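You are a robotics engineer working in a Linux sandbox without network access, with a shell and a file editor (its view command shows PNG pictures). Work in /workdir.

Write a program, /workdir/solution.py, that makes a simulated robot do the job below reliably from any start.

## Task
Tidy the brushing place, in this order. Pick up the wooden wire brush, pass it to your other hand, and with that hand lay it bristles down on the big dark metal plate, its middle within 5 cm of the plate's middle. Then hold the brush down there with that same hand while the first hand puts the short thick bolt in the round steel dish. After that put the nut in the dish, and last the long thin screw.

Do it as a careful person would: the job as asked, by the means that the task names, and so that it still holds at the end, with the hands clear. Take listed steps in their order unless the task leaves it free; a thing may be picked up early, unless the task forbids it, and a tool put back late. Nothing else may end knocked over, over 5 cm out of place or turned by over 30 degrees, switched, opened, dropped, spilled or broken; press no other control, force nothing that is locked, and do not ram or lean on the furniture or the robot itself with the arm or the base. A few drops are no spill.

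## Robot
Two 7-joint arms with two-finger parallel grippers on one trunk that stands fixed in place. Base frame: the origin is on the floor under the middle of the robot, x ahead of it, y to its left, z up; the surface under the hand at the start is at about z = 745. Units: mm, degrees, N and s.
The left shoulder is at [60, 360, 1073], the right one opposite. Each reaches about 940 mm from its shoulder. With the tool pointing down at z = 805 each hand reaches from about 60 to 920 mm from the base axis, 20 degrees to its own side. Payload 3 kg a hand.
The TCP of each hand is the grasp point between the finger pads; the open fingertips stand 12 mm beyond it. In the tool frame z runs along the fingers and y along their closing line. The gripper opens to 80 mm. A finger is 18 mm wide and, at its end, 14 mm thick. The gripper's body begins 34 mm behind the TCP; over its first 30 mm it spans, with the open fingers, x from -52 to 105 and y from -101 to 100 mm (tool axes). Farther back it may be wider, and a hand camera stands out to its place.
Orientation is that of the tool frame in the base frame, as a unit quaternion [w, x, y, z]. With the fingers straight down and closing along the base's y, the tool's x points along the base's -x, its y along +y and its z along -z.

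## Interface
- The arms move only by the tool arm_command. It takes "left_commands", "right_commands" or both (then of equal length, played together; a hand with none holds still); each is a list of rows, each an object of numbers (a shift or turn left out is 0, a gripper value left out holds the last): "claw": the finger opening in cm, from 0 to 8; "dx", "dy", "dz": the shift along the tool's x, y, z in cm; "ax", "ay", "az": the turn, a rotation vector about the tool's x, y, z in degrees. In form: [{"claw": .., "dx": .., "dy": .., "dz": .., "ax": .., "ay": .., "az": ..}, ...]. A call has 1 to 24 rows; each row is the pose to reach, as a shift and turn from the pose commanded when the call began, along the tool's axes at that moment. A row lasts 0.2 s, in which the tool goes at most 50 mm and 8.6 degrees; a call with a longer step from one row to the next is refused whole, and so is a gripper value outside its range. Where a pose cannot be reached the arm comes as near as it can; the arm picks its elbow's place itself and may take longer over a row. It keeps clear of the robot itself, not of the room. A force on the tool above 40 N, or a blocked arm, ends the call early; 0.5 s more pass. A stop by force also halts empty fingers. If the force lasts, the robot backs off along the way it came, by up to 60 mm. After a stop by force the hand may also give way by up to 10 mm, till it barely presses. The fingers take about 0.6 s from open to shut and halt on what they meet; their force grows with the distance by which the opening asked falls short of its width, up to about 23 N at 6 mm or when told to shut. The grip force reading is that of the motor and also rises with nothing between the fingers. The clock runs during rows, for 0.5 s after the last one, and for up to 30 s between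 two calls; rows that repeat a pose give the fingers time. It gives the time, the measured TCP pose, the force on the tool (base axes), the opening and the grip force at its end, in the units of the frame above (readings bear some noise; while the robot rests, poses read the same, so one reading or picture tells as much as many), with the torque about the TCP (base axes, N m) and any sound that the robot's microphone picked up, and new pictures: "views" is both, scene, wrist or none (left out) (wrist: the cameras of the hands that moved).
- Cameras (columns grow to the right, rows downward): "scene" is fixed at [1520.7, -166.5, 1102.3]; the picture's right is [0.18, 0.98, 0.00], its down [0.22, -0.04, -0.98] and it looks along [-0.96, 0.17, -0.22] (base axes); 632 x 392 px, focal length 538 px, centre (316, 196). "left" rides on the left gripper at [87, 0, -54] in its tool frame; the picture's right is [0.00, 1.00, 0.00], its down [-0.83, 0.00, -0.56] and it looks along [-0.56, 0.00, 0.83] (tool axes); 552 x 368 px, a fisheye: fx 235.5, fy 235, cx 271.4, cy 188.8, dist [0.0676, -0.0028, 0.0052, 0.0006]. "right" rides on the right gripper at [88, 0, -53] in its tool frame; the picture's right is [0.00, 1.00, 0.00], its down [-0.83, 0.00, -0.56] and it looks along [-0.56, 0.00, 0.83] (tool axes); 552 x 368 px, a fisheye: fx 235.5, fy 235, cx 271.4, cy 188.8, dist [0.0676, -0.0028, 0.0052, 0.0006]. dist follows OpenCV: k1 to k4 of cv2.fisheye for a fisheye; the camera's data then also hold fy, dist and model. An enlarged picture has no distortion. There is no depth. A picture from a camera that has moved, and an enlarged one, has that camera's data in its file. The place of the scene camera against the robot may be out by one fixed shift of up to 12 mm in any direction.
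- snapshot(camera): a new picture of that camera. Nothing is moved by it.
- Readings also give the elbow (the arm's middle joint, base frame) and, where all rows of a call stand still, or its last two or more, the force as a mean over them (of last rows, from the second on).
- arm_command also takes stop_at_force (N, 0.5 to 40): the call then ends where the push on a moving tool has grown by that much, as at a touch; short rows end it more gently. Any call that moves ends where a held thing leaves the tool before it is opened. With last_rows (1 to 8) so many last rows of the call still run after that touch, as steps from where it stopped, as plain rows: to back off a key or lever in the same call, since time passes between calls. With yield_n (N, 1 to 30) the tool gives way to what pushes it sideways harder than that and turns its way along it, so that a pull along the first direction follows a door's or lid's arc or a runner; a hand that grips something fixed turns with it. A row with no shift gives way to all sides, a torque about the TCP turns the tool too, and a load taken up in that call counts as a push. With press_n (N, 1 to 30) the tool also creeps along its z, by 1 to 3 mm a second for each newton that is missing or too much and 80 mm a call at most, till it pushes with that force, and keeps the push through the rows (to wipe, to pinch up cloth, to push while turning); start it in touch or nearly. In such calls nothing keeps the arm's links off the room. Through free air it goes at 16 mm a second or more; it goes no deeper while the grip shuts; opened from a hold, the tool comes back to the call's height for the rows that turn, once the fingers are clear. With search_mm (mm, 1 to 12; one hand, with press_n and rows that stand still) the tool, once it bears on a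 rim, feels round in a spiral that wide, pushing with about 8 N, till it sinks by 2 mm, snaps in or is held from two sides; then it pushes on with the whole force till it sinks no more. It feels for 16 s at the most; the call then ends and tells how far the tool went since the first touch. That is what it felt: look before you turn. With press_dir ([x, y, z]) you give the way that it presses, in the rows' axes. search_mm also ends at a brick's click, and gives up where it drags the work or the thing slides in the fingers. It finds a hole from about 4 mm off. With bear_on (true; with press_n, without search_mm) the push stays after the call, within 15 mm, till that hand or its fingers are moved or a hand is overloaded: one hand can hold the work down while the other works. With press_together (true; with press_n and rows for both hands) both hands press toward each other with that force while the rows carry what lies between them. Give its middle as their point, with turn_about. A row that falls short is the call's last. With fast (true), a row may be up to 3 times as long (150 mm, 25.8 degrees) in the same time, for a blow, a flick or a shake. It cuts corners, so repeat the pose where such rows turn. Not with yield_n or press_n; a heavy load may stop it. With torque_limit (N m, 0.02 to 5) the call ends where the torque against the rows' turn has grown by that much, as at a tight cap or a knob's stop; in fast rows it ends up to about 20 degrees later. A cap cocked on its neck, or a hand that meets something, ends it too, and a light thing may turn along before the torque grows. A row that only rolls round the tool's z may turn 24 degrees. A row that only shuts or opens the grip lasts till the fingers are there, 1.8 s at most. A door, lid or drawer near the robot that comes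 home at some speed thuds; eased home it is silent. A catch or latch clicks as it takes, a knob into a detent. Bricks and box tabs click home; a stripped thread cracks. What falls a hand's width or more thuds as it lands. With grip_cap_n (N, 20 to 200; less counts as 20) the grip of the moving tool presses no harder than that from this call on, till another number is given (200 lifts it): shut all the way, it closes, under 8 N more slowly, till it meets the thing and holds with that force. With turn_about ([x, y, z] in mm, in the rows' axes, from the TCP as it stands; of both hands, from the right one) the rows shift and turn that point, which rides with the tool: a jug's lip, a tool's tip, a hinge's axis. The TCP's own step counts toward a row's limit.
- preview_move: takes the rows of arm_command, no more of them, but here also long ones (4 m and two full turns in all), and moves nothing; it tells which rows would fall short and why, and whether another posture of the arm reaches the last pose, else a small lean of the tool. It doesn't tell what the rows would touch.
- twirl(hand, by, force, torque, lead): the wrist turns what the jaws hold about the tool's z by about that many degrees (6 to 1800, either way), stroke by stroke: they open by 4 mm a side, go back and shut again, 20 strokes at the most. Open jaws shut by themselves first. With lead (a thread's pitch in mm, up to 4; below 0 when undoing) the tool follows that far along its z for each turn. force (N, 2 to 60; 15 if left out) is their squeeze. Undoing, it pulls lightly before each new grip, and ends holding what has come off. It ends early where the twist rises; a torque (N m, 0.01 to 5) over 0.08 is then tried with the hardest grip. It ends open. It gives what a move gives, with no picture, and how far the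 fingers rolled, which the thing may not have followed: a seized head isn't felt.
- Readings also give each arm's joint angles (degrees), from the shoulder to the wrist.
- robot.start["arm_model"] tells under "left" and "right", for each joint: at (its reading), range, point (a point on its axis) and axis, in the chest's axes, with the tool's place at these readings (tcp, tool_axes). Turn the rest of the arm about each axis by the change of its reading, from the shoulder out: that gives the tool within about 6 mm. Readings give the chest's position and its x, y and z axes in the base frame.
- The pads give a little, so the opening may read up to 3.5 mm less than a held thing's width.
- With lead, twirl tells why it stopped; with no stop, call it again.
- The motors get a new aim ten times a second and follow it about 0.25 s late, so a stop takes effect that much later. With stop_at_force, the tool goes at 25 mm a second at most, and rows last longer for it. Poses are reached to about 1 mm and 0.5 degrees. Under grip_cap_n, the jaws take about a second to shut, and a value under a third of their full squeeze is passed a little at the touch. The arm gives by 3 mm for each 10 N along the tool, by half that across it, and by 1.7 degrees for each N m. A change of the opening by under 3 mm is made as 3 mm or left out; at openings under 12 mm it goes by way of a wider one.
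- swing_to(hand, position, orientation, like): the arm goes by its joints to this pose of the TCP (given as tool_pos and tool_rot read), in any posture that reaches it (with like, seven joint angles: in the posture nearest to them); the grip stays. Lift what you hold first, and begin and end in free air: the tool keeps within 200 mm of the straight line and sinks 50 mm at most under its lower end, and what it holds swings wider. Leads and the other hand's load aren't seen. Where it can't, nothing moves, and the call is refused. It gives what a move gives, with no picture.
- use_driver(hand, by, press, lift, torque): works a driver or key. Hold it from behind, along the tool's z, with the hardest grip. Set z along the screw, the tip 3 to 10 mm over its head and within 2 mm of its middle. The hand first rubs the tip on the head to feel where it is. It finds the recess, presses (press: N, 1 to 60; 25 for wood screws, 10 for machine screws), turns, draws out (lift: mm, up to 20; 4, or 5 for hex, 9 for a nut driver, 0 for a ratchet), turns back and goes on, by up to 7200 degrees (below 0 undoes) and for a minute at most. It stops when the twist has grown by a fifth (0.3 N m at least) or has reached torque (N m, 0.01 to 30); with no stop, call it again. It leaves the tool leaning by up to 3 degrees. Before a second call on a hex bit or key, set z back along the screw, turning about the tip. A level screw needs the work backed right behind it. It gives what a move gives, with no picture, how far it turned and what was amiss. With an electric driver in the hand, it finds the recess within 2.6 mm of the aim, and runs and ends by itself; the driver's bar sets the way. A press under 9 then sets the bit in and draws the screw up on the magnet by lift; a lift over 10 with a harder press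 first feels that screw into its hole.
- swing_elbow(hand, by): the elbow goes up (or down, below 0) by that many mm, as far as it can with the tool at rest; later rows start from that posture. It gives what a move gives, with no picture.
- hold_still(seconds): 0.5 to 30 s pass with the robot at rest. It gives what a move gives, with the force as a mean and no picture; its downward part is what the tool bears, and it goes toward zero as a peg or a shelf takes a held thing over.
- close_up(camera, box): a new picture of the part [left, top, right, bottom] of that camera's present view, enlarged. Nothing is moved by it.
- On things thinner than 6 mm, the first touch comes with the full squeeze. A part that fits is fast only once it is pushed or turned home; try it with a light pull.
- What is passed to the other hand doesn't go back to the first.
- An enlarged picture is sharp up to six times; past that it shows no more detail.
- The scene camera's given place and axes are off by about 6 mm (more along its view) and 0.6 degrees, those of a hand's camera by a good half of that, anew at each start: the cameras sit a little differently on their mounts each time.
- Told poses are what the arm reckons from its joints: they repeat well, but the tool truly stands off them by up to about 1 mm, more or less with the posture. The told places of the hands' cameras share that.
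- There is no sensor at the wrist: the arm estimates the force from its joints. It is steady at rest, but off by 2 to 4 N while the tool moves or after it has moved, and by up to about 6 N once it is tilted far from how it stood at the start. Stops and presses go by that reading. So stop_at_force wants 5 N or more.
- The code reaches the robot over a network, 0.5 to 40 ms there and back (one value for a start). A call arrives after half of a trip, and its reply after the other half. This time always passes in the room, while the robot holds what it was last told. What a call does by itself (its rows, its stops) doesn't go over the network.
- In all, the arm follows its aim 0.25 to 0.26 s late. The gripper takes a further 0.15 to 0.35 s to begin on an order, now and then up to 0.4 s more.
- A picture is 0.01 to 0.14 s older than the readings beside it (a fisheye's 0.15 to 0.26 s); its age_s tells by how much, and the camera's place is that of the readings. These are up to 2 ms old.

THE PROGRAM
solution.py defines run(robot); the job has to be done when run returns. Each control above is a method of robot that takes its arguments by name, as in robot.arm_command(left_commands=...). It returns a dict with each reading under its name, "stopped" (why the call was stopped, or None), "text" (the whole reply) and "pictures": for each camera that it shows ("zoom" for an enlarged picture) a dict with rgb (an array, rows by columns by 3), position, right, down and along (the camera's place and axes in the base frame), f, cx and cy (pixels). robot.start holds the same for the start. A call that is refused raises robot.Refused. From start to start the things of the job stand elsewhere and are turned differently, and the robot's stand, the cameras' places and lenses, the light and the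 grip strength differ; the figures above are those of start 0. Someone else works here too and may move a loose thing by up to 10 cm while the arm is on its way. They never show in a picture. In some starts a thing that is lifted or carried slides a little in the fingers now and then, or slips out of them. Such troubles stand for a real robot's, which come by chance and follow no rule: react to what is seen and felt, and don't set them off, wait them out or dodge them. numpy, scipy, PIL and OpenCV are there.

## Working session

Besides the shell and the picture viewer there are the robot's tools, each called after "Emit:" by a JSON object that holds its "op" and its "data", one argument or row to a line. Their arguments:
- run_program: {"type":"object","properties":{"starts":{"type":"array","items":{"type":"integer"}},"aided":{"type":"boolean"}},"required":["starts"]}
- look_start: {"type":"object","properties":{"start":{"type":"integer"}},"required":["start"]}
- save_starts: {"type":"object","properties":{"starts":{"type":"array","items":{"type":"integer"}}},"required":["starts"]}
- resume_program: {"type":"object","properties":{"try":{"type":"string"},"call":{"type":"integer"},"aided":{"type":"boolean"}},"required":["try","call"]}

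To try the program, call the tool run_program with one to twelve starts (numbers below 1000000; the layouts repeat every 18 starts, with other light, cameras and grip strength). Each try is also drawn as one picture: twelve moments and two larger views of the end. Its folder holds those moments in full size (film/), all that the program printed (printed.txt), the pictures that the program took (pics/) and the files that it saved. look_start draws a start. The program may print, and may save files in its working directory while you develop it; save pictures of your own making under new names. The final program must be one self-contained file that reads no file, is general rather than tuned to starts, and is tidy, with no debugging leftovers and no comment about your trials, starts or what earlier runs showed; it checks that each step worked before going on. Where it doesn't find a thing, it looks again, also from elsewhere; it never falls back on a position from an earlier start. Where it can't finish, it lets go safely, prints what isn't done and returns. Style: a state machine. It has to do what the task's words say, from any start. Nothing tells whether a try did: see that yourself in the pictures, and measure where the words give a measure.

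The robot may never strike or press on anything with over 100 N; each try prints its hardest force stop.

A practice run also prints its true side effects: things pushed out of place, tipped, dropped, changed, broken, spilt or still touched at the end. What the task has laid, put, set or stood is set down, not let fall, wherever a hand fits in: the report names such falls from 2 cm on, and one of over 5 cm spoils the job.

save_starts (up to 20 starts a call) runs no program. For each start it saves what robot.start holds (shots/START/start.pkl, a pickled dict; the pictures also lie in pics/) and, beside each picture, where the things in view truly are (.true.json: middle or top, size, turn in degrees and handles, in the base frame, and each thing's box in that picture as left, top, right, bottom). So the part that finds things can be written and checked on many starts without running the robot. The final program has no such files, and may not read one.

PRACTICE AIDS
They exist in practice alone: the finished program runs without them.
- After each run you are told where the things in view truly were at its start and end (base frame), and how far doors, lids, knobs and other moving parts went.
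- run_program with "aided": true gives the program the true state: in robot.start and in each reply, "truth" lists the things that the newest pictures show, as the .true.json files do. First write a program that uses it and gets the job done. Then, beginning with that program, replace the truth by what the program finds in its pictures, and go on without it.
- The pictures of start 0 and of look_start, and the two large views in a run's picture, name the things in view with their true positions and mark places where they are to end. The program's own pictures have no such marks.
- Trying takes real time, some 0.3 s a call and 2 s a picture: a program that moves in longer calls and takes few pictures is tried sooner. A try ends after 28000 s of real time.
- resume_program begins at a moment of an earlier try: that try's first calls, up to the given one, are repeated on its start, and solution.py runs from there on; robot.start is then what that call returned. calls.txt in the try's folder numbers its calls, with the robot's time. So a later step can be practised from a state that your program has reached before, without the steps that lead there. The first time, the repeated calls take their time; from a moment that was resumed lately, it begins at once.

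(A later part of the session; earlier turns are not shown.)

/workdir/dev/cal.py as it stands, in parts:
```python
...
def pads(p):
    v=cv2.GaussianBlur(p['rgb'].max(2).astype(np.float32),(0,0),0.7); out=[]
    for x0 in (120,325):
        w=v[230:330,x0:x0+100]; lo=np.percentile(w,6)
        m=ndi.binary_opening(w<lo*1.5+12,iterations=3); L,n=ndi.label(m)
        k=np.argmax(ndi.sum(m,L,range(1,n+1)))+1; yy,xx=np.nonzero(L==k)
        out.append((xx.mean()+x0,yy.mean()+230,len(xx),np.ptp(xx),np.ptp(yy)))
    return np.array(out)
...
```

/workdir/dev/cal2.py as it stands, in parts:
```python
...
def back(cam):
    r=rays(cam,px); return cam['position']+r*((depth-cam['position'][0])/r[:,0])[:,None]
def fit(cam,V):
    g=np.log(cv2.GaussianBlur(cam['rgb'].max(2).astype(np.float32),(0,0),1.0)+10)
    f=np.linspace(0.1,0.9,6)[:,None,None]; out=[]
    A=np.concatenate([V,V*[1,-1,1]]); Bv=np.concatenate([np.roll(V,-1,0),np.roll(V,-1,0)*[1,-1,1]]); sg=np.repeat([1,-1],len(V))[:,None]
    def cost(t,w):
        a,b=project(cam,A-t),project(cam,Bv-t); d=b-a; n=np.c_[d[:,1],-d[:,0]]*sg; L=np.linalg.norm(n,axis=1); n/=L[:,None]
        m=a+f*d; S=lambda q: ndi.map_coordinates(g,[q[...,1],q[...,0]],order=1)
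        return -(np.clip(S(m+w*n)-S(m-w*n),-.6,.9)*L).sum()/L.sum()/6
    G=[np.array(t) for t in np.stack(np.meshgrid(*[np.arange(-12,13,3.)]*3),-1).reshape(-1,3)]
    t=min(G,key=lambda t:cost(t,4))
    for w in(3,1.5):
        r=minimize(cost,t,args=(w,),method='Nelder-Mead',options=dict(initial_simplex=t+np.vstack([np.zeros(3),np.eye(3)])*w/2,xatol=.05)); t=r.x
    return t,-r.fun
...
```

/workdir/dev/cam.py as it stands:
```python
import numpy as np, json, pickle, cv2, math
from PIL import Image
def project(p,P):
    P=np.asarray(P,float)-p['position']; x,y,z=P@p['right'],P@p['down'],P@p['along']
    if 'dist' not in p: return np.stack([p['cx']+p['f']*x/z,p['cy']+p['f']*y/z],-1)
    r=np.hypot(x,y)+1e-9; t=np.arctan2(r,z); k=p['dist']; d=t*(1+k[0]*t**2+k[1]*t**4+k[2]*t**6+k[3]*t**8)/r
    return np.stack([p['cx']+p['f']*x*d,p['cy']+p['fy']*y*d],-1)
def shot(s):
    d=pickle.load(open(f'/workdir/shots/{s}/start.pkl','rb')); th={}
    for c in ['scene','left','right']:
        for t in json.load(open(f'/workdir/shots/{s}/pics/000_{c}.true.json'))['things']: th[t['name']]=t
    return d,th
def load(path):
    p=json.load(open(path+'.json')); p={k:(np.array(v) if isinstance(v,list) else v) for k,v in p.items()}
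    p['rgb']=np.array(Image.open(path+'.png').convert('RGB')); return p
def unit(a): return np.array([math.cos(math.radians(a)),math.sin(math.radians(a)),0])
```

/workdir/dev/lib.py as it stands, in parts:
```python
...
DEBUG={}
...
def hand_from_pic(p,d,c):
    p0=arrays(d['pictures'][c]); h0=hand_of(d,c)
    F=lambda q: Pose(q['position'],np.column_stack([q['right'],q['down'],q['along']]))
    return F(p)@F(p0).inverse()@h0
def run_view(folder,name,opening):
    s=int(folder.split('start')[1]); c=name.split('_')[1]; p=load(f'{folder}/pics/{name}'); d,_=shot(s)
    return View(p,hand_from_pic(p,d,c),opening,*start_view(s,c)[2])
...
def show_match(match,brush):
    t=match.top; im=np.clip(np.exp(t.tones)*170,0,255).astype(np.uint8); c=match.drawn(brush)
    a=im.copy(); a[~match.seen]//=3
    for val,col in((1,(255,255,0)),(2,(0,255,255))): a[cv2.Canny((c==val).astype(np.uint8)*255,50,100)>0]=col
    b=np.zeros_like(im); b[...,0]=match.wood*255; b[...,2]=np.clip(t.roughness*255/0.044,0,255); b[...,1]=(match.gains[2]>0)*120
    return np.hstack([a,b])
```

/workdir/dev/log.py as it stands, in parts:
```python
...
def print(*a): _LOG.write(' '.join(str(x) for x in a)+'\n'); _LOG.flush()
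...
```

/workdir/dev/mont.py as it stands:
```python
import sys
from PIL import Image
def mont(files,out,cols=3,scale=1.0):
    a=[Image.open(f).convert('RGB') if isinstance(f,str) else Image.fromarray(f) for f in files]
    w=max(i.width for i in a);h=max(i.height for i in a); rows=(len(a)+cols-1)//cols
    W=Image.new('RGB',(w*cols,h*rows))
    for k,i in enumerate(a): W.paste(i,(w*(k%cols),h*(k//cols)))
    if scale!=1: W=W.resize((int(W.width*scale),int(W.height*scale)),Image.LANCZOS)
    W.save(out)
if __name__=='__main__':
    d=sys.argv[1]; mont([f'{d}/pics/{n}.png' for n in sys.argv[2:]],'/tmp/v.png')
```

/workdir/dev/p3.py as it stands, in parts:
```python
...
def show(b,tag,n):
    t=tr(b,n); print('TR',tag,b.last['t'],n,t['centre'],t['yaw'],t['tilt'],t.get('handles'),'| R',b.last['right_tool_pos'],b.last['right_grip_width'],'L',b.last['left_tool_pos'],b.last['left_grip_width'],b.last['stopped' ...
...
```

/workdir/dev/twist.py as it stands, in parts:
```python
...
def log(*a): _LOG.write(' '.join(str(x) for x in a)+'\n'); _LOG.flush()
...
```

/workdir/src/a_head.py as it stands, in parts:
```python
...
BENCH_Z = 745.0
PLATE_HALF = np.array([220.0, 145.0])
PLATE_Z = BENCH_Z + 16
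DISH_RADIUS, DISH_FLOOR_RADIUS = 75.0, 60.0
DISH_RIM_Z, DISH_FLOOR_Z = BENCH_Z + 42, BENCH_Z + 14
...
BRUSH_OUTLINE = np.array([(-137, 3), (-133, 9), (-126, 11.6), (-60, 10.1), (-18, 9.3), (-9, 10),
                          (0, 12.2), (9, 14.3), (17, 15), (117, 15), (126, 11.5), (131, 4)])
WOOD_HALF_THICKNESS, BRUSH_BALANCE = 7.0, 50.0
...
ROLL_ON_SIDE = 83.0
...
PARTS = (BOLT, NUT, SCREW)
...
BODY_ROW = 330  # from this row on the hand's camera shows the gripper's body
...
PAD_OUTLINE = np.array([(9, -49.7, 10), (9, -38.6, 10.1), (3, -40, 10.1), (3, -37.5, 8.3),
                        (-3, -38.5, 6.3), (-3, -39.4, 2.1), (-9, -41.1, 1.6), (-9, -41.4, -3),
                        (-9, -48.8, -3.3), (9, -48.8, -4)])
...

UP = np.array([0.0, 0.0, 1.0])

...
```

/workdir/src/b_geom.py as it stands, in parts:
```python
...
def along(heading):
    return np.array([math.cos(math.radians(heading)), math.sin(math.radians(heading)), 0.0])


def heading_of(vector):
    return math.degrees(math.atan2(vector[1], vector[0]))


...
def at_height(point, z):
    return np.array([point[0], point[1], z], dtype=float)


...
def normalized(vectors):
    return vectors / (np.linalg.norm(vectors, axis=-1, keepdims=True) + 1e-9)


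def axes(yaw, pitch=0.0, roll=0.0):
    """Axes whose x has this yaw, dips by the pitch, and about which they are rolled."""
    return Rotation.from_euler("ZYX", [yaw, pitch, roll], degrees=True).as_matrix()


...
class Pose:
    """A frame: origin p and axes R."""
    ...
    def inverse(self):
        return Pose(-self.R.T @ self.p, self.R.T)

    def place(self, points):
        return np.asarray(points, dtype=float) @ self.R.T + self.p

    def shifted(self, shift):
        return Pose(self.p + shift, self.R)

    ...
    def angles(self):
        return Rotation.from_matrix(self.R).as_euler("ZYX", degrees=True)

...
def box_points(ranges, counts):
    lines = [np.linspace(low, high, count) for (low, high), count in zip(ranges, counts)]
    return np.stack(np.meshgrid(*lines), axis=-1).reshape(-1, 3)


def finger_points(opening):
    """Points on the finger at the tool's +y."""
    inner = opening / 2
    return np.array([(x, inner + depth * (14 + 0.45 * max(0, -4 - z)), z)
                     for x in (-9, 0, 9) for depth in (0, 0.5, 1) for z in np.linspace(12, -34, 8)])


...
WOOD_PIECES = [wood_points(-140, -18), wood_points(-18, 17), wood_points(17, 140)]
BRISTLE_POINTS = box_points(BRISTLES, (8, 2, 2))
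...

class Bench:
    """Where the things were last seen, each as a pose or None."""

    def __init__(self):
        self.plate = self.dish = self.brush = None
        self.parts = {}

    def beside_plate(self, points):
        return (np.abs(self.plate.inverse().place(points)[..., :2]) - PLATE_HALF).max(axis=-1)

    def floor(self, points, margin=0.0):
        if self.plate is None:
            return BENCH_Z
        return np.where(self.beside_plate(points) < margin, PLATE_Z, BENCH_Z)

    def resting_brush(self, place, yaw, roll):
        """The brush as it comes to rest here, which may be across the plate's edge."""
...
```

View /tmp/v.png

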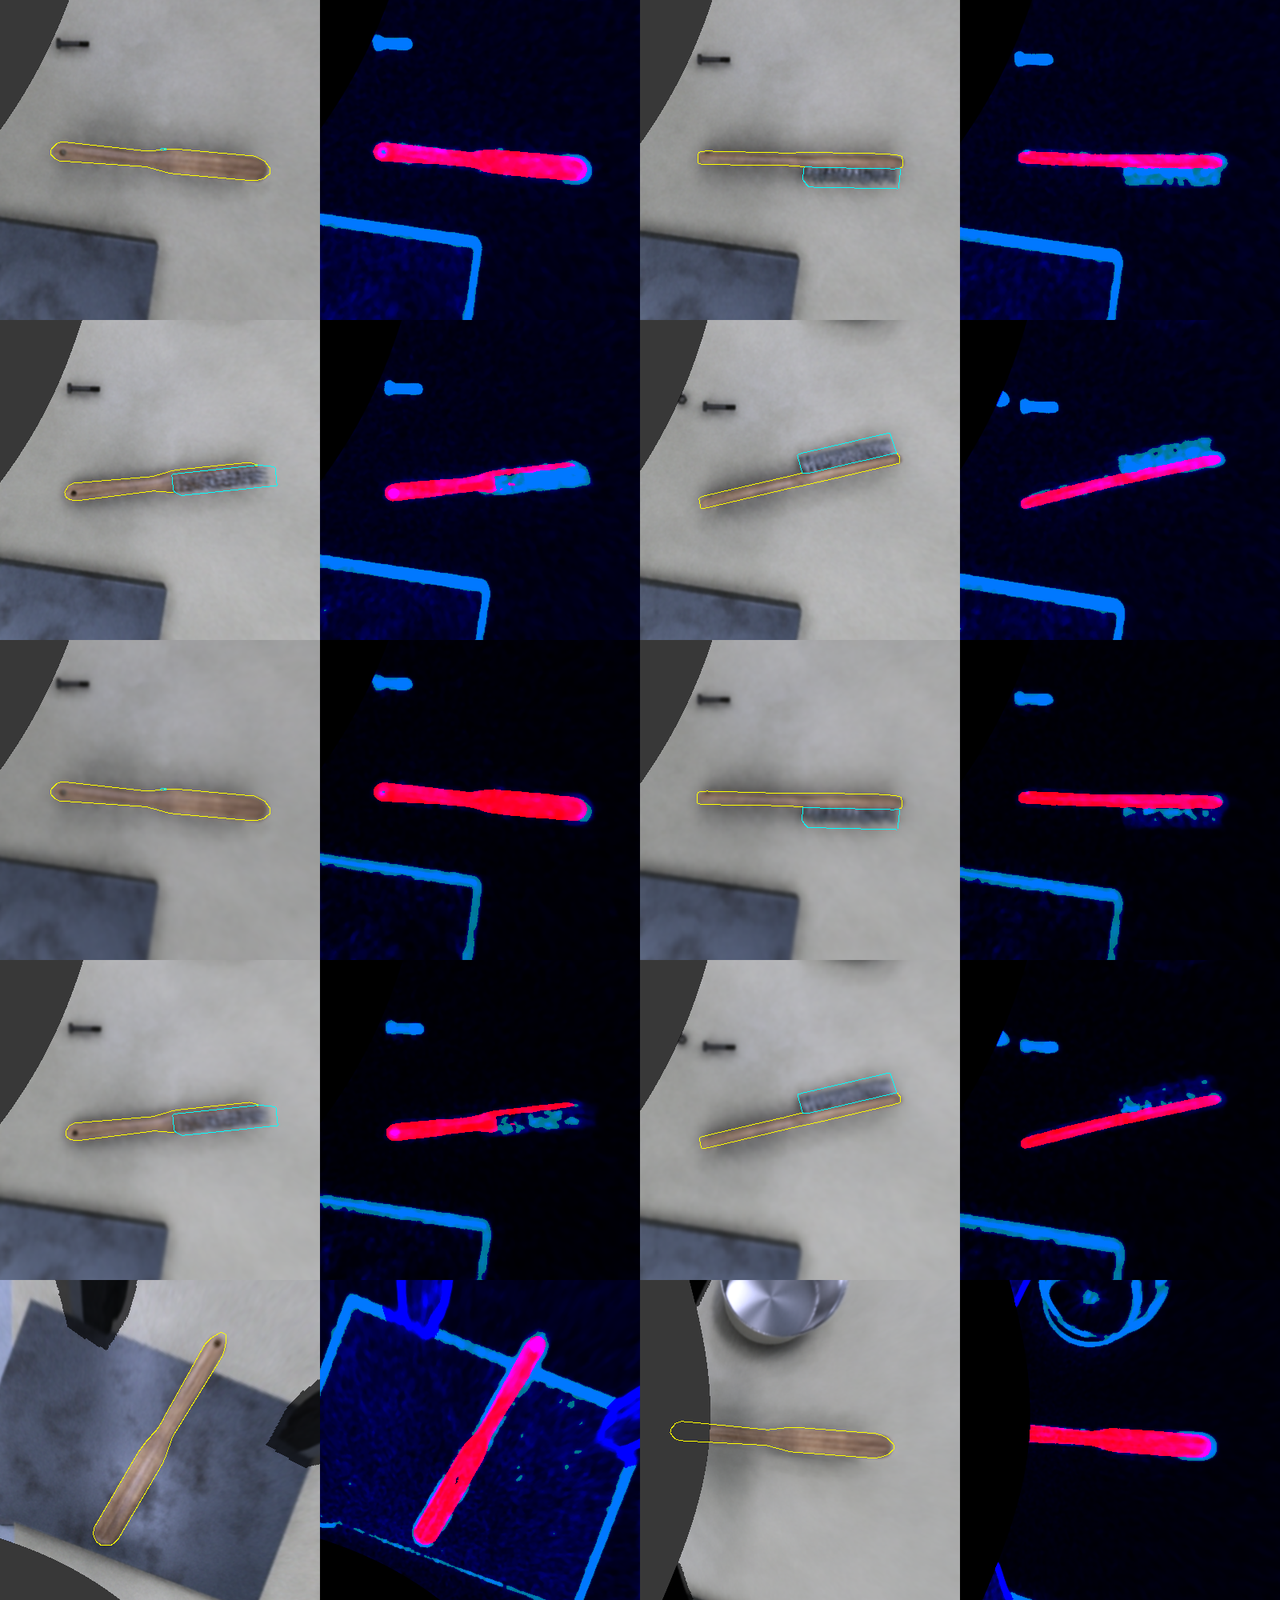

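```bash
cd /workdir && cat > src/d_see.py <<'EOF'


# -------------------------------------------------------------------- seeing

def climb(score, start, steps):
    """The values near the start at which the score is highest, and that score."""
    simplex = np.vstack([start, start + np.diag(steps)])
    best = optimize.minimize(lambda values: -score(values), start, method="Nelder-Mead",
                             options={"initial_simplex": simplex, "xatol": 0.1, "fatol": np.inf})
    return best.x, -best.fun


def fill_hull(canvas, corners, value):
    hull = cv2.convexHull(np.round(np.clip(corners, -1e4, 1e4) * 16).astype(np.int32))
    cv2.fillConvexPoly(canvas, hull, value, shift=4)


def grown(mask, cells):
    return cv2.dilate(mask.astype(np.uint8), np.ones((2 * cells + 1, 2 * cells + 1))) > 0


def square_grid(half, cell):
    steps = np.arange(-half // cell, half // cell + 1) * cell
    return np.dstack(np.broadcast_arrays(steps, steps[:, None], 0.0))


class View:
    """A picture from a hand's camera; its tones are logarithms of colour against the bench's."""

    def __init__(self, picture, hand, opening, mount_error=(0, 0, 0), bench_tone=0.0):
        self.picture, self.hand = picture, hand
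        self.eye = picture["position"] + hand.R @ mount_error
        rgb = picture["rgb"].astype(np.float32)
        self.tones = np.log(cv2.GaussianBlur(rgb, (0, 0), 0.7) + 4) - np.float32(bench_tone)
        grey = np.log(rgb.mean(axis=2) + 10)
        detail = np.abs(cv2.GaussianBlur(grey, (0, 0), 0.6) - cv2.GaussianBlur(grey, (0, 0), 1.5))
        self.roughness = cv2.medianBlur(cv2.blur(detail, (3, 3)), 5)

        patches, _ = ndimage.label(rgb.max(axis=2) < 8)
        corners = patches[[0, 0, -1, -1], [0, -1, 0, -1]]
        hidden = np.isin(patches, corners[corners > 0]).astype(np.uint8)
        for side in (1, -1):
            fill_hull(hidden, self.pixels(hand.place(finger_points(opening) * [1, side, 1])), 1)
        hidden[BODY_ROW:] = 1
        self.clear = (~grown(hidden, 4)).astype(np.float32)

    def pixels(self, points):
        picture = self.picture
        x, y, z = ((points - self.eye) @ picture[axis] for axis in ("right", "down", "along"))
        radius = np.hypot(x, y) + 1e-9
        angle = np.minimum(np.arctan2(radius, z), 1.5)
        scale = angle * np.polyval([*picture["dist"][::-1], 1], angle ** 2) / radius
        return np.stack([picture["cx"] + picture["f"] * x * scale,
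                         picture["cy"] + picture["fy"] * y * scale], axis=-1)

    def level_map(self, z, cell):
        """A map of all that is near enough to be made out at this height."""
        way, height = self.picture["along"], self.eye[2] - z
        return Map(self, Pose(self.eye - way * height / way[2], LEVEL), min(600, 2 * height), cell)

    def mount_error(self):
        """How far the camera sits off its told place, from where it sees the open finger pads."""
        value = self.picture["rgb"].max(axis=2).astype(np.float32)
        shade = np.log(cv2.GaussianBlur(value, (0, 0), 1) + 10)
        outlines = np.stack([PAD_OUTLINE, PAD_OUTLINE[::-1] * [1, -1, 1]])

        def contrast(error, width):
            corners = self.pixels(self.hand.place(outlines - error))
            edges = np.roll(corners, -1, axis=1) - corners
            outward = width * normalized(edges[..., ::-1] * [1, -1])
            spots = corners + np.linspace(0.1, 0.9, 6)[:, None, None, None] * edges
            outside, inside = (ndimage.map_coordinates(shade, side.T[::-1], order=1).T
                               for side in (spots + outward, spots - outward))
            return np.average(np.clip(outside - inside, -0.6, 0.9).mean(axis=0),
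                              weights=np.linalg.norm(edges, axis=-1))

        error = max(box_points([(-12, 12)] * 3, [9] * 3), key=lambda error: contrast(error, 4))
        for width in (3, 1.5):
            error, sharpness = climb(lambda error: contrast(error, width), error, [width / 2] * 3)
        return error if sharpness > 0.35 else np.zeros(3)

    def bench_tone(self):
        """The bench's colour: it is the warmest thing that fills much of the view."""
        chart = Map(self, Pose(at_height(self.eye, BENCH_Z) + [150, 0, 0], LEVEL), 350, 5.0)
        warm = chart.seen & (chart.warmth > np.percentile(chart.warmth[chart.seen], 60))
        return np.median(chart.tones[warm], axis=0)


class Map:
    """What a view shows of a square in the x-y plane of a pose, cell by cell."""

    def __init__(self, view, plane, half, cell):
        self.eye, self.plane, self.cell = view.eye, plane, cell
        grid = square_grid(half, cell)
        self.corner, self.points = grid[0, 0], plane.place(grid)
        pixels = view.pixels(self.points).astype(np.float32)
        self.tones, self.roughness, clear = (cv2.remap(image, pixels, None, cv2.INTER_LINEAR)
                                             for image in (view.tones, view.roughness, view.clear))
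        self.seen = clear > 0.99
        red, self.brightness, blue = self.tones.transpose(2, 0, 1)
        self.redness, self.warmth = red - self.brightness, red - blue
        self.wood = self.seen & (self.redness > 0.09) & (self.redness < 0.42) & (self.warmth > 0.08)
        self.grey = self.seen & (self.warmth < -0.1)
        self.bare = self.seen & ~self.wood & ~self.grey

    def cells(self, points):
        """Where these points appear on the map."""
        local = self.plane.inverse()
        eye, rays = local.place(self.eye), (points - self.eye) @ local.R.T
        return (eye - rays * (eye[2] / rays[:, 2:]) - self.corner)[:, :2] / self.cell

    def dark(self):
        """The cells that are much darker than what lies around them."""
        disc = cv2.getStructuringElement(cv2.MORPH_ELLIPSE, [int(25 / self.cell) | 1] * 2)
        ground = cv2.morphologyEx(np.where(self.seen, self.brightness, -9), cv2.MORPH_CLOSE, disc)
        return self.seen & (ground - self.brightness > 0.5)

    def patches(self, mask, least_area):
        """The mask's patches, largest first, each as its cells, a pose along it and its length."""
        labels, _ = ndimage.label(mask)
        areas = np.bincount(labels[mask], minlength=1) * self.cell ** 2
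        for label in sorted(np.flatnonzero(areas > least_area), key=lambda label: -areas[label]):
            cells = labels == label
            middle = self.points[cells].mean(axis=0)
            axis = np.linalg.eigh(np.cov(self.points[cells].T))[1][:, -1]
            reach = (self.points[cells] - middle) @ axis
            pose = Pose(middle + axis * (reach.max() + reach.min()) / 2, axes(heading_of(axis)))
            yield cells, pose, np.ptp(reach) + self.cell

    def find_grey(self, beyond, border, yaws=(0,)):
        """The pose in which a shape best covers grey with bare bench around it, if any does.

        The shape is given by a function that tells how far points lie beyond its outline.
        """
        size = int(50 / self.cell)
        bench = cv2.morphologyEx(self.bare.astype(np.uint8), cv2.MORPH_OPEN, np.ones((size, size)))
        if not bench.any():
            return None
        fill_hull(bench, np.argwhere(bench)[:, ::-1], 1)
        evidence = (self.grey * bench).astype(np.float32) - self.bare
        best, best_score = None, 0.5
        for yaw in yaws:
            distance = beyond(square_grid(300, self.cell) @ axes(yaw))
            inside, around = distance < 0, (distance >= 0) & (distance < border)
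            kernel = (inside / inside.sum() - around / around.sum()) / 2
            scores = cv2.filter2D(evidence, -1, kernel, borderType=cv2.BORDER_CONSTANT)
            if scores.max() > best_score:
                best_score = scores.max()
                best = Pose(self.points.reshape(-1, 3)[scores.argmax()], axes(yaw))
        DEBUG['grey'] = best_score
        return best


class BrushMatch:
    """Tells how well a pose of the brush explains the wood and the bristles on a map."""

    def __init__(self, chart):
        self.chart = chart
        bristly = ~chart.wood & (chart.roughness > 3 * np.median(chart.roughness[chart.seen]))
        self.wood_gain = (2.0 * chart.wood - 1) * chart.seen
        self.bristle_gain = (bristly - 0.5) * chart.seen

    def drawn(self, brush):
        """The map with 1 where wood and 2 where bristles would show."""
        canvas = np.zeros(self.chart.seen.shape, np.uint8)
        layers = [(BRISTLE_POINTS, 2)] + [(piece, 1) for piece in WOOD_PIECES]
        from_below = brush.inverse().place(self.chart.eye)[2] < -WOOD_HALF_THICKNESS
        for points, value in layers[::-1] if from_below else layers:
            fill_hull(canvas, self.chart.cells(brush.place(points)), value)
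        return canvas

    def score(self, brush):
        canvas = self.drawn(brush)
        return self.wood_gain[canvas == 1].sum() + self.bristle_gain[canvas == 2].sum()

    def overlap(self, brush):
        """The share that the expected and the seen wood have in common."""
        expected = (self.drawn(brush) == 1) & self.chart.seen
        return (expected & self.chart.wood).sum() / max((expected | self.chart.wood).sum(), 1)

    def best(self, moved, steps):
        """The best of the poses that a function of three values gives."""
        return moved(*climb(lambda values: self.score(moved(*values)), np.zeros(3), steps)[0])

    def slid(self, brush):
        """The best pose that the brush comes to by sliding on the level."""
        return self.best(lambda x, y, yaw: Pose(brush.p + axes(brush.heading) @ [x, y, 0],
                                                axes(yaw) @ brush.R), [5, 3, 1])


def find_plate(view, bench):
    return view.level_map(PLATE_Z, 5.0).find_grey(beyond_plate, 30, range(0, 180, 3))


def find_dish(view, bench):
    return view.level_map(DISH_RIM_Z, 2.0).find_grey(beyond_dish, 15)


def find_brush(view, bench):
    """The brush, standing on its bristles or lying on a side or on its back."""
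    chart = view.level_map(BENCH_Z + 33, 2.0)
    for _, patch, length in itertools.islice(chart.patches(grown(chart.wood, 1), 1500), 3):
        match, fits = BrushMatch(Map(view, patch, 220, 1.0)), []
        ray, unseen = patch.p - view.eye, max(0, np.ptp(BRUSH_OUTLINE[:, 0]) - length)
        for turn, roll in itertools.product((0, 180), (0, ROLL_ON_SIDE, -ROLL_ON_SIDE, 180)):
            yaw = patch.heading + turn
            brush = bench.resting_brush(patch.p, yaw, roll)
            middle = view.eye + ray * (brush.p[2] - view.eye[2]) / ray[2]
            brush = match.slid(Pose(middle + along(yaw) * unseen / 2, brush.R))
            fits.append(match.slid(bench.resting_brush(brush.p, brush.heading, roll)))
        brush = max(fits, key=match.score)
        DEBUG['brush'] = (match.overlap(brush), [round(match.score(f)) for f in fits], match, brush)
        if match.overlap(brush) > 0.6:
            return brush
    return None


def find_held_brush(view, brush):
    """The brush in the viewing hand, which may have slid and swung between the pads."""
    hand = view.hand
    in_hand = hand.inverse() @ brush
    match = BrushMatch(Map(view, hand.shifted(hand.R[:, 0] * 30), 80, 0.5))
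    seen = match.best(lambda x, z, swing: hand @ Pose([x, 0, z], axes(0, swing)) @ in_hand, [3, 3, 3])
    DEBUG['brush'] = (match.overlap(seen), match.overlap(brush), match, seen)
    return seen if match.overlap(seen) > 0.7 else None


def find_parts(view, bench):
    """The small parts that lie on the bare bench, by their kinds."""
    chart = view.level_map(BENCH_Z + 4, 1.0)
    candidates = []
    for cells, pose, length in chart.patches(chart.dark(), 60):
        lighter = chart.brightness > np.median(chart.brightness[cells]) + 0.4
        alone = (chart.bare & lighter)[grown(cells, 7) & ~grown(cells, 3)].mean()
        if alone > 0.6 and chart.seen[grown(cells, 3)].all() and bench.floor(pose.p, 10) == BENCH_Z:
            candidates += [(alone, kind, pose) for kind in PARTS
                           if kind.seen_lengths[0] < length < kind.seen_lengths[1]
                           and cells.sum() / length < 2 * kind.thickness]
    return {kind: pose for _, kind, pose in sorted(candidates, key=lambda candidate: candidate[0])}
EOF
python3 - <<'EOF'
b=open('/workdir/src/b_geom.py').read()
b=b.replace('''class Bench:''','''def beyond_plate(points):
    """How far points in the plate's frame lie outside its outline."""
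    return (np.abs(points[..., :2]) - PLATE_HALF).max(axis=-1)


def beyond_dish(points):
    return np.linalg.norm(points[..., :2], axis=-1) - DISH_RADIUS


class Bench:''')
b=b.replace("return (np.abs(self.plate.inverse().place(points)[..., :2]) - PLATE_HALF).max(axis=-1)","return beyond_plate(self.plate.inverse().place(points))")
open('/workdir/src/b_geom.py','w').write(b)
a=open('/workdir/src/a_head.py').read()
a=a.replace("UP = np.array([0.0, 0.0, 1.0])","UP, LEVEL = np.array([0.0, 0.0, 1.0]), np.eye(3)")
open('/workdir/src/a_head.py','w').write(a)
l=open('/workdir/dev/lib.py').read()
l=l.replace("t=match.top;","t=match.chart;").replace("match.seen","t.seen").replace("match.wood*255","t.wood*255").replace("match.gains[2]","match.bristle_gain")
open('/workdir/dev/lib.py','w').write(l)
EOF
for s in 0 4 5 8 10; do echo $s $(ls runs/005_start$s/pics/*.png | xargs -n1 basename | head -16| tr '\n' ' '); grep -E "plan|TR (grip|carried|both|over) .*wire" runs/005_start$s/printed.txt | cut -c1-230; done
```

```text
0 000_left.png 000_right.png 000_scene.png 002_right.png 002_scene.png 003_right.png 004_right.png 009_right.png 009_scene.png 010_left.png 011_left.png 017_right.png 017_scene.png 018_left.png 023_left.png 029_right.png
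plan False 12 0
TR grip 11.9 wire brush [672.0, 35.0, 765.0] 23.0 0 [[601.0, 6.0, 778.0]] | R [679.1, 38.6, 778.4] 29.6 L [479.4, 299.9, 1099.8] 79.9 None None
TR carried 16.7 wire brush [601.0, -29.0, 812.0] 90.0 4 [[601.0, -104.0, 831.0]] | R [600.7, -19.9, 825.7] 29.6 L [479.4, 299.9, 1099.7] 79.9 None None
TR both 24.7 wire brush [601.0, -29.0, 812.0] 90.0 4 [[601.0, -104.0, 831.0]] | R [600.7, -19.6, 825.7] 29.6 L [600.8, 80.3, 824.2] 29.6 None None
TR over 34.4 wire brush [541.0, 383.0, 811.0] 120.0 4 [[578.0, 318.0, 829.0]] | R [550.6, -301.0, 998.9] 59.8 L [486.8, 477.4, 823.4] 29.6 None None
4 000_left.png 000_right.png 000_scene.png 002_right.png 002_scene.png 003_right.png 004_right.png 009_right.png 009_scene.png 010_left.png 011_left.png 017_right.png 017_scene.png 018_left.png 023_left.png 029_right.png
plan False 16 -10
TR grip 11.7 wire brush [845.0, -70.0, 765.0] 4.0 0 [[769.0, -76.0, 778.0]] | R [853.0, -70.0, 777.9] 30.1 L [479.6, 299.4, 1099.7] 80.1 None None
TR carried 16.7 wire brush [602.0, -29.0, 813.0] 90.0 10 [[600.0, -105.0, 826.0]] | R [600.1, -20.8, 825.7] 30.1 L [479.9, 299.3, 1099.6] 80.1 None None
TR both 24.7 wire brush [602.0, -28.0, 813.0] 90.0 10 [[600.0, -104.0, 826.0]] | R [599.9, -20.4, 825.4] 30.1 L [600.0, 79.3, 824.8] 30.1 None None
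TR over 32.7 wire brush [558.0, 253.0, 811.0] 120.0 11 [[594.0, 186.0, 824.0]] | R [550.8, -300.3, 999.5] 60.2 L [502.3, 345.1, 823.9] 30.1 None None
5 000_left.png 000_right.png 000_scene.png 002_right.png 002_scene.png 003_right.png 004_right.png 010_right.png 010_scene.png 011_left.png 012_left.png 018_right.png 018_scene.png 019_left.png 024_left.png 030_right.png
plan False 12 0
TR grip 13.6 wire brush [737.0, 36.0, 765.0] 5.0 0 [[661.0, 29.0, 778.0]] | R [745.6, 36.4, 776.8] 29.8 L [479.9, 299.6, 1099.8] 80.0 None None
TR carried 18.4 wire brush [601.0, -29.0, 812.0] 90.0 0 [[601.0, -105.0, 825.0]] | R [600.9, -20.5, 824.1] 29.8 L [480.0, 299.5, 1099.7] 80.0 None None
TR both 26.3 wire brush [601.0, -29.0, 812.0] 90.0 0 [[600.0, -105.0, 825.0]] | R [600.6, -20.6, 823.7] 29.8 L [600.2, 80.1, 824.8] 29.6 None None
TR over 34.9 wire brush [567.0, 347.0, 810.0] 119.0 1 [[604.0, 281.0, 823.0]] | R [550.7, -300.8, 999.2] 59.8 L [513.3, 442.2, 821.7] 29.6 None None
8 000_left.png 000_right.png 000_scene.png 002_right.png 002_scene.png 003_right.png 004_right.png 009_right.png 009_scene.png 010_left.png 011_left.png 017_right.png 017_scene.png 018_left.png 023_left.png 029_right.png
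plan False 12 0
TR grip 11.2 wire brush [583.0, -40.0, 765.0] -11.0 0 [[508.0, -26.0, 778.0]] | R [591.2, -41.6, 777.7] 29.6 L [480.1, 299.8, 1100.1] 79.9 None None
TR carried 16.5 wire brush [602.0, -30.0, 812.0] 90.0 0 [[602.0, -106.0, 826.0]] | R [601.1, -20.4, 824.8] 29.6 L [480.2, 299.8, 1100.1] 79.9 None None
TR both 24.6 wire brush [601.0, -29.0, 813.0] 91.0 0 [[602.0, -105.0, 826.0]] | R [600.4, -20.1, 825.0] 29.6 L [599.3, 80.2, 824.8] 29.6 None None
TR over 32.8 wire brush [878.0, 187.0, 811.0] 168.0 0 [[952.0, 171.0, 824.0]] | R [550.2, -299.7, 998.9] 59.5 L [770.1, 208.5, 823.5] 29.6 None None
10 000_left.png 000_right.png 000_scene.png 002_right.png 002_scene.png 003_right.png 004_right.png 009_right.png 009_scene.png 010_left.png 011_left.png 017_right.png 017_scene.png 018_left.png 023_left.png 029_right.png
plan False 16 -12
TR grip 12.4 wire brush [838.0, -38.0, 765.0] -14.0 0 [[765.0, -20.0, 778.0]] | R [845.6, -40.7, 777.8] 30.2 L [479.4, 300.0, 1100.2] 80.0 None None
TR carried 18.2 wire brush [603.0, -29.0, 812.0] 90.0 12 [[600.0, -105.0, 825.0]] | R [601.4, -21.0, 824.6] 30.2 L [479.6, 299.9, 1100.0] 80.0 None None
TR both 26.3 wire brush [603.0, -28.0, 813.0] 90.0 12 [[601.0, -104.0, 825.0]] | R [601.2, -20.6, 824.6] 30.2 L [600.2, 80.5, 825.0] 30.5 None None
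TR over 34.8 wire brush [623.0, 313.0, 811.0] 120.0 12 [[658.0, 246.0, 824.0]] | R [549.3, -299.4, 1000.9] 60.2 L [567.0, 407.2, 822.3] 30.5 None Nonexargs: basename: terminated by signal 13
xargs: basename: terminated by signal 13
xargs: basename: terminated by signal 13
xargs: basename: terminated by signal 13
xargs: basename: terminated by signal 13
```

```bash
cd /workdir && cat > /tmp/t6.py <<'EOF'
exec(open('/workdir/dev/lib.py').read())
ims=[]
cases=[(0,'009_right',[601,-29,812],90,-4,0),(0,'018_left',[541,383,811],120,0,0),(4,'009_right',[602,-29,813],90,0,-10),(4,'018_left',[558,253,811],120,0,-10),
(5,'010_right',[601,-29,812],90,0,0),(5,'019_left',[567,347,810],119,0,0),(8,'009_right',[602,-30,812],90,0,0),(8,'018_left',[878,187,811],168,0,0),(10,'009_right',[603,-29,812],90,0,-12),(10,'018_left',[623,313,811],120,0,-12)]
for s,n,c,yaw,pitch,roll in cases:
    v=run_view(f'runs/005_start{s}',n,29.6); R=axes(yaw,4 if s==0 else 0,roll); br=Pose(np.array(c)+13*R[:,2],R)
    out=[]
    for d in ([0,0,0],[4,0,6],[-5,0,-4]):
        g=Pose(br.p+br.R@d,br.R@axes(0,d[0]))
        f=find_held_brush(v,g); ov,ov0,m,f=DEBUG['brush']; e=br.inverse()@f; e0=br.inverse().place(f.place(br.inverse().place(v.hand.p)))-br.inverse().place(v.hand.p)
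        out.append(f'{e0} {e.angles[1]:.1f} {ov:.2f}/{ov0:.2f}')
    print(s,n,' | '.join(out)); ims.append(show_match(m,f))
mont(ims,'/tmp/v.png',cols=2)
EOF
python3 /tmp/t6.py
```

```text
0 009_right [ 47.5   0.  -40. ] 16.6 0.74/0.53 | [ 4.1 -0.   5.4] 4.0 0.13/0.13 | [ 25.4   0.  -39.8] 19.1 0.71/0.48
0 018_left [ 1.  -0.  -4.4] -6.1 0.64/0.53 | [ 2.4  0.  -4.6] -6.2 0.65/0.55 | [-3.4 -0.  -8.1] -5.4 0.65/0.38
4 009_right [ 40.8   7.8 -43.3] 18.6 0.79/0.62 | [ 3.9 -0.   5.3] 4.0 0.14/0.14 | [ 15.    5.  -31.1] 15.6 0.77/0.53
4 018_left [-23.5   2.  -11.4] 1.5 0.58/0.47 | [-27.4   2.1 -13.4] 1.4 0.60/0.49 | [-24.7   2.9 -11.6] 3.4 0.57/0.20
5 010_right [ -4.   -0.1 -22.3] 12.0 0.69/0.55 | [ 24.4  -0.2 -39.7] 18.7 0.70/0.13 | [ 13.9  -0.1 -32.4] 16.8 0.71/0.53
5 019_left [-0.5 -0.  -4.7] -0.1 0.60/0.45 | [ 0.1 -0.1 -4.8] -0.3 0.60/0.50 | [-29.4  -0.4 -14.6] 1.7 0.59/0.21
8 009_right [ 34.5  -0.1 -50.3] 22.6 0.79/0.60 | [  3.7   0.1 -35.2] 21.1 0.78/0.41 | [ 34.6  -0.2 -49.6] 22.5 0.79/0.51
8 018_left [ -4.    0.1 -12.2] -18.2 0.96/0.19 | [ -3.9   0.1 -12.1] -17.8 0.96/0.25 | [ -7.2   0.1 -12.4] -15.4 0.93/0.02
10 009_right [ 38.1  10.3 -47.8] 22.3 0.76/0.55 | [  9.8   8.2 -32.9] 20.0 0.76/0.13 | [-11.4   4.6 -24.8] 13.0 0.63/0.46
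10 018_left [-23.9   3.5 -15. ] 3.0 0.65/0.45 | [-24.8   3.2 -15.4] 3.4 0.66/0.50 | [-21.1   4.3 -13.2] 3.1 0.63/0.25
```

View /tmp/v.png

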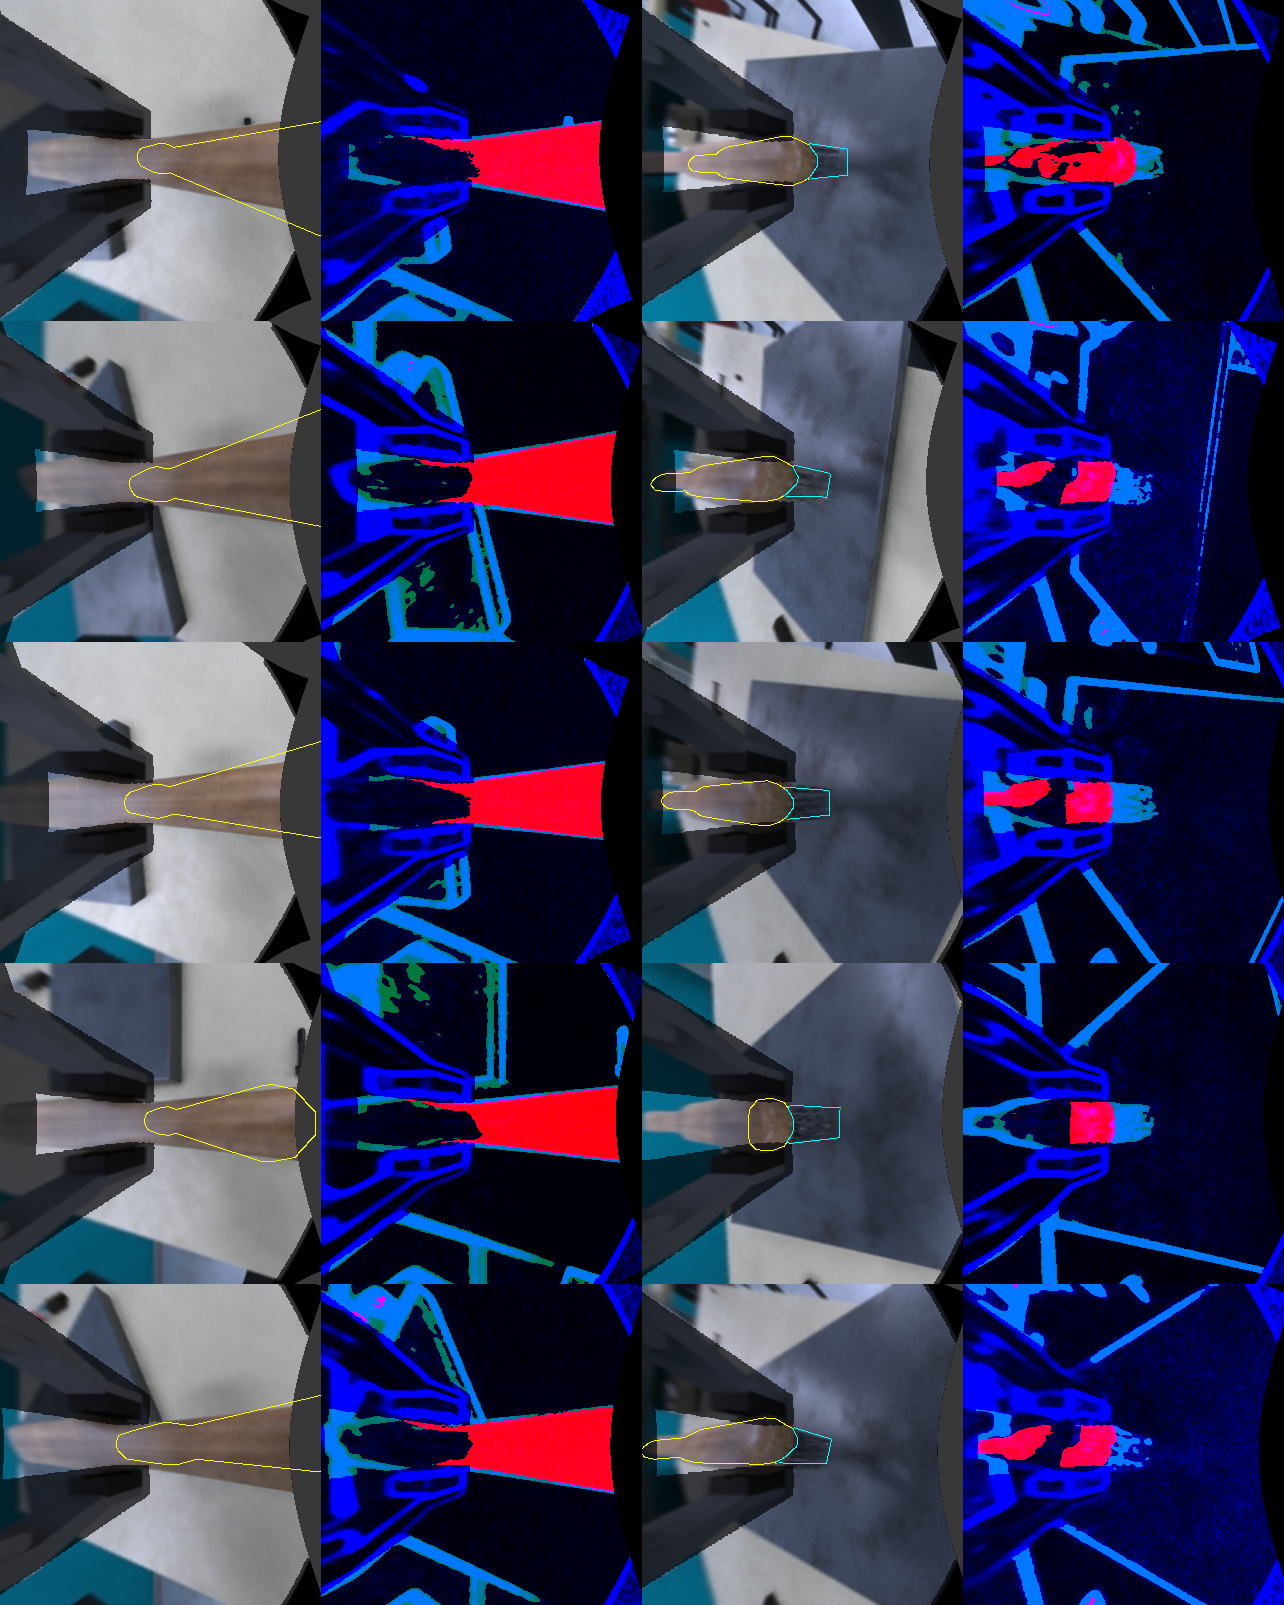

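```bash
cd /workdir && python3 - <<'EOF'
s=open('src/d_see.py').read()
s=s.replace("self.wood = self.seen & (self.redness > 0.09) & (self.redness < 0.42) & (self.warmth > 0.08)","self.wood = self.seen & (self.redness > 0.07) & (self.redness < 0.42)")
s=s.replace("self.grey = self.seen & (self.warmth < -0.1)","self.grey = self.seen & ~self.wood & (self.warmth < -0.1)")
open('src/d_see.py','w').write(s)
EOF
cat > /tmp/t7.py <<'EOF'
exec(open('/workdir/dev/lib.py').read())
ims=[]
cases=[(0,'004_right',[672,35,778],23),(4,'004_right',[845,-70,778],4),(5,'004_right',[737,36,778],5),(8,'004_right',[583,-40,778],-11),(10,'004_right',[838,-38,778],-14),(8,'011_left',[602,-30,825],90),(0,'011_left',[601,-29,825],90),(4,'011_left',[602,-29,825],90)]
for s,n,c,yaw in cases:
    v=run_view(f'runs/005_start{s}',n,56); br=Pose(c,axes(yaw))
    m=BrushMatch(Map(v,Pose(at_height(v.hand.p,c[2]),axes(v.hand.heading)),120,.75)); f=m.slid(br); e=br.inverse()@f
    print(s,n,e.p,e.angles,round(m.overlap(br),2),round(m.overlap(f),2),[round(m.overlap(m.slid(br.shifted(br.R[:,0]*d))),2) for d in(-80,80)],[round(m.overlap(br.shifted(br.R[:,0]*d)),2) for d in(-80,80)]); ims.append(show_match(m,f))
mont(ims,'/tmp/v.png',cols=2)
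EOF
python3 /tmp/t7.py
```

```text
0 004_right [2.  0.9 0. ] [-0.8  0.   0. ] 0.9 0.94 [np.float64(0.94), np.float64(0.94)] [np.float64(0.56), np.float64(0.72)]
4 004_right [ 2.3 -1.8  0. ] [0.1 0.  0. ] 0.88 0.94 [np.float64(0.95), np.float64(0.95)] [np.float64(0.58), np.float64(0.69)]
5 004_right [ 2.2 -1.   0. ] [-0.1  0.   0. ] 0.92 0.95 [np.float64(0.95), np.float64(0.95)] [np.float64(0.57), np.float64(0.71)]
8 004_right [-0.3 -0.2  0. ] [0.4 0.  0. ] 0.9 0.91 [np.float64(0.91), np.float64(0.91)] [np.float64(0.58), np.float64(0.7)]
10 004_right [ 3.8 -1.8  0. ] [-0.4  0.   0. ] 0.88 0.95 [np.float64(0.95), np.float64(0.95)] [np.float64(0.58), np.float64(0.69)]
8 011_left [ 6.  -0.6  0. ] [0.6 0.  0. ] 0.89 0.92 [np.float64(0.92), np.float64(0.92)] [np.float64(0.38), np.float64(0.53)]
0 011_left [14.   0.4  0. ] [0.3 0.  0. ] 0.76 0.82 [np.float64(0.82), np.float64(0.82)] [np.float64(0.34), np.float64(0.54)]
4 011_left [4.  0.2 0. ] [0.2 0.  0. ] 0.91 0.93 [np.float64(0.92), np.float64(0.94)] [np.float64(0.42), np.float64(0.55)]
```

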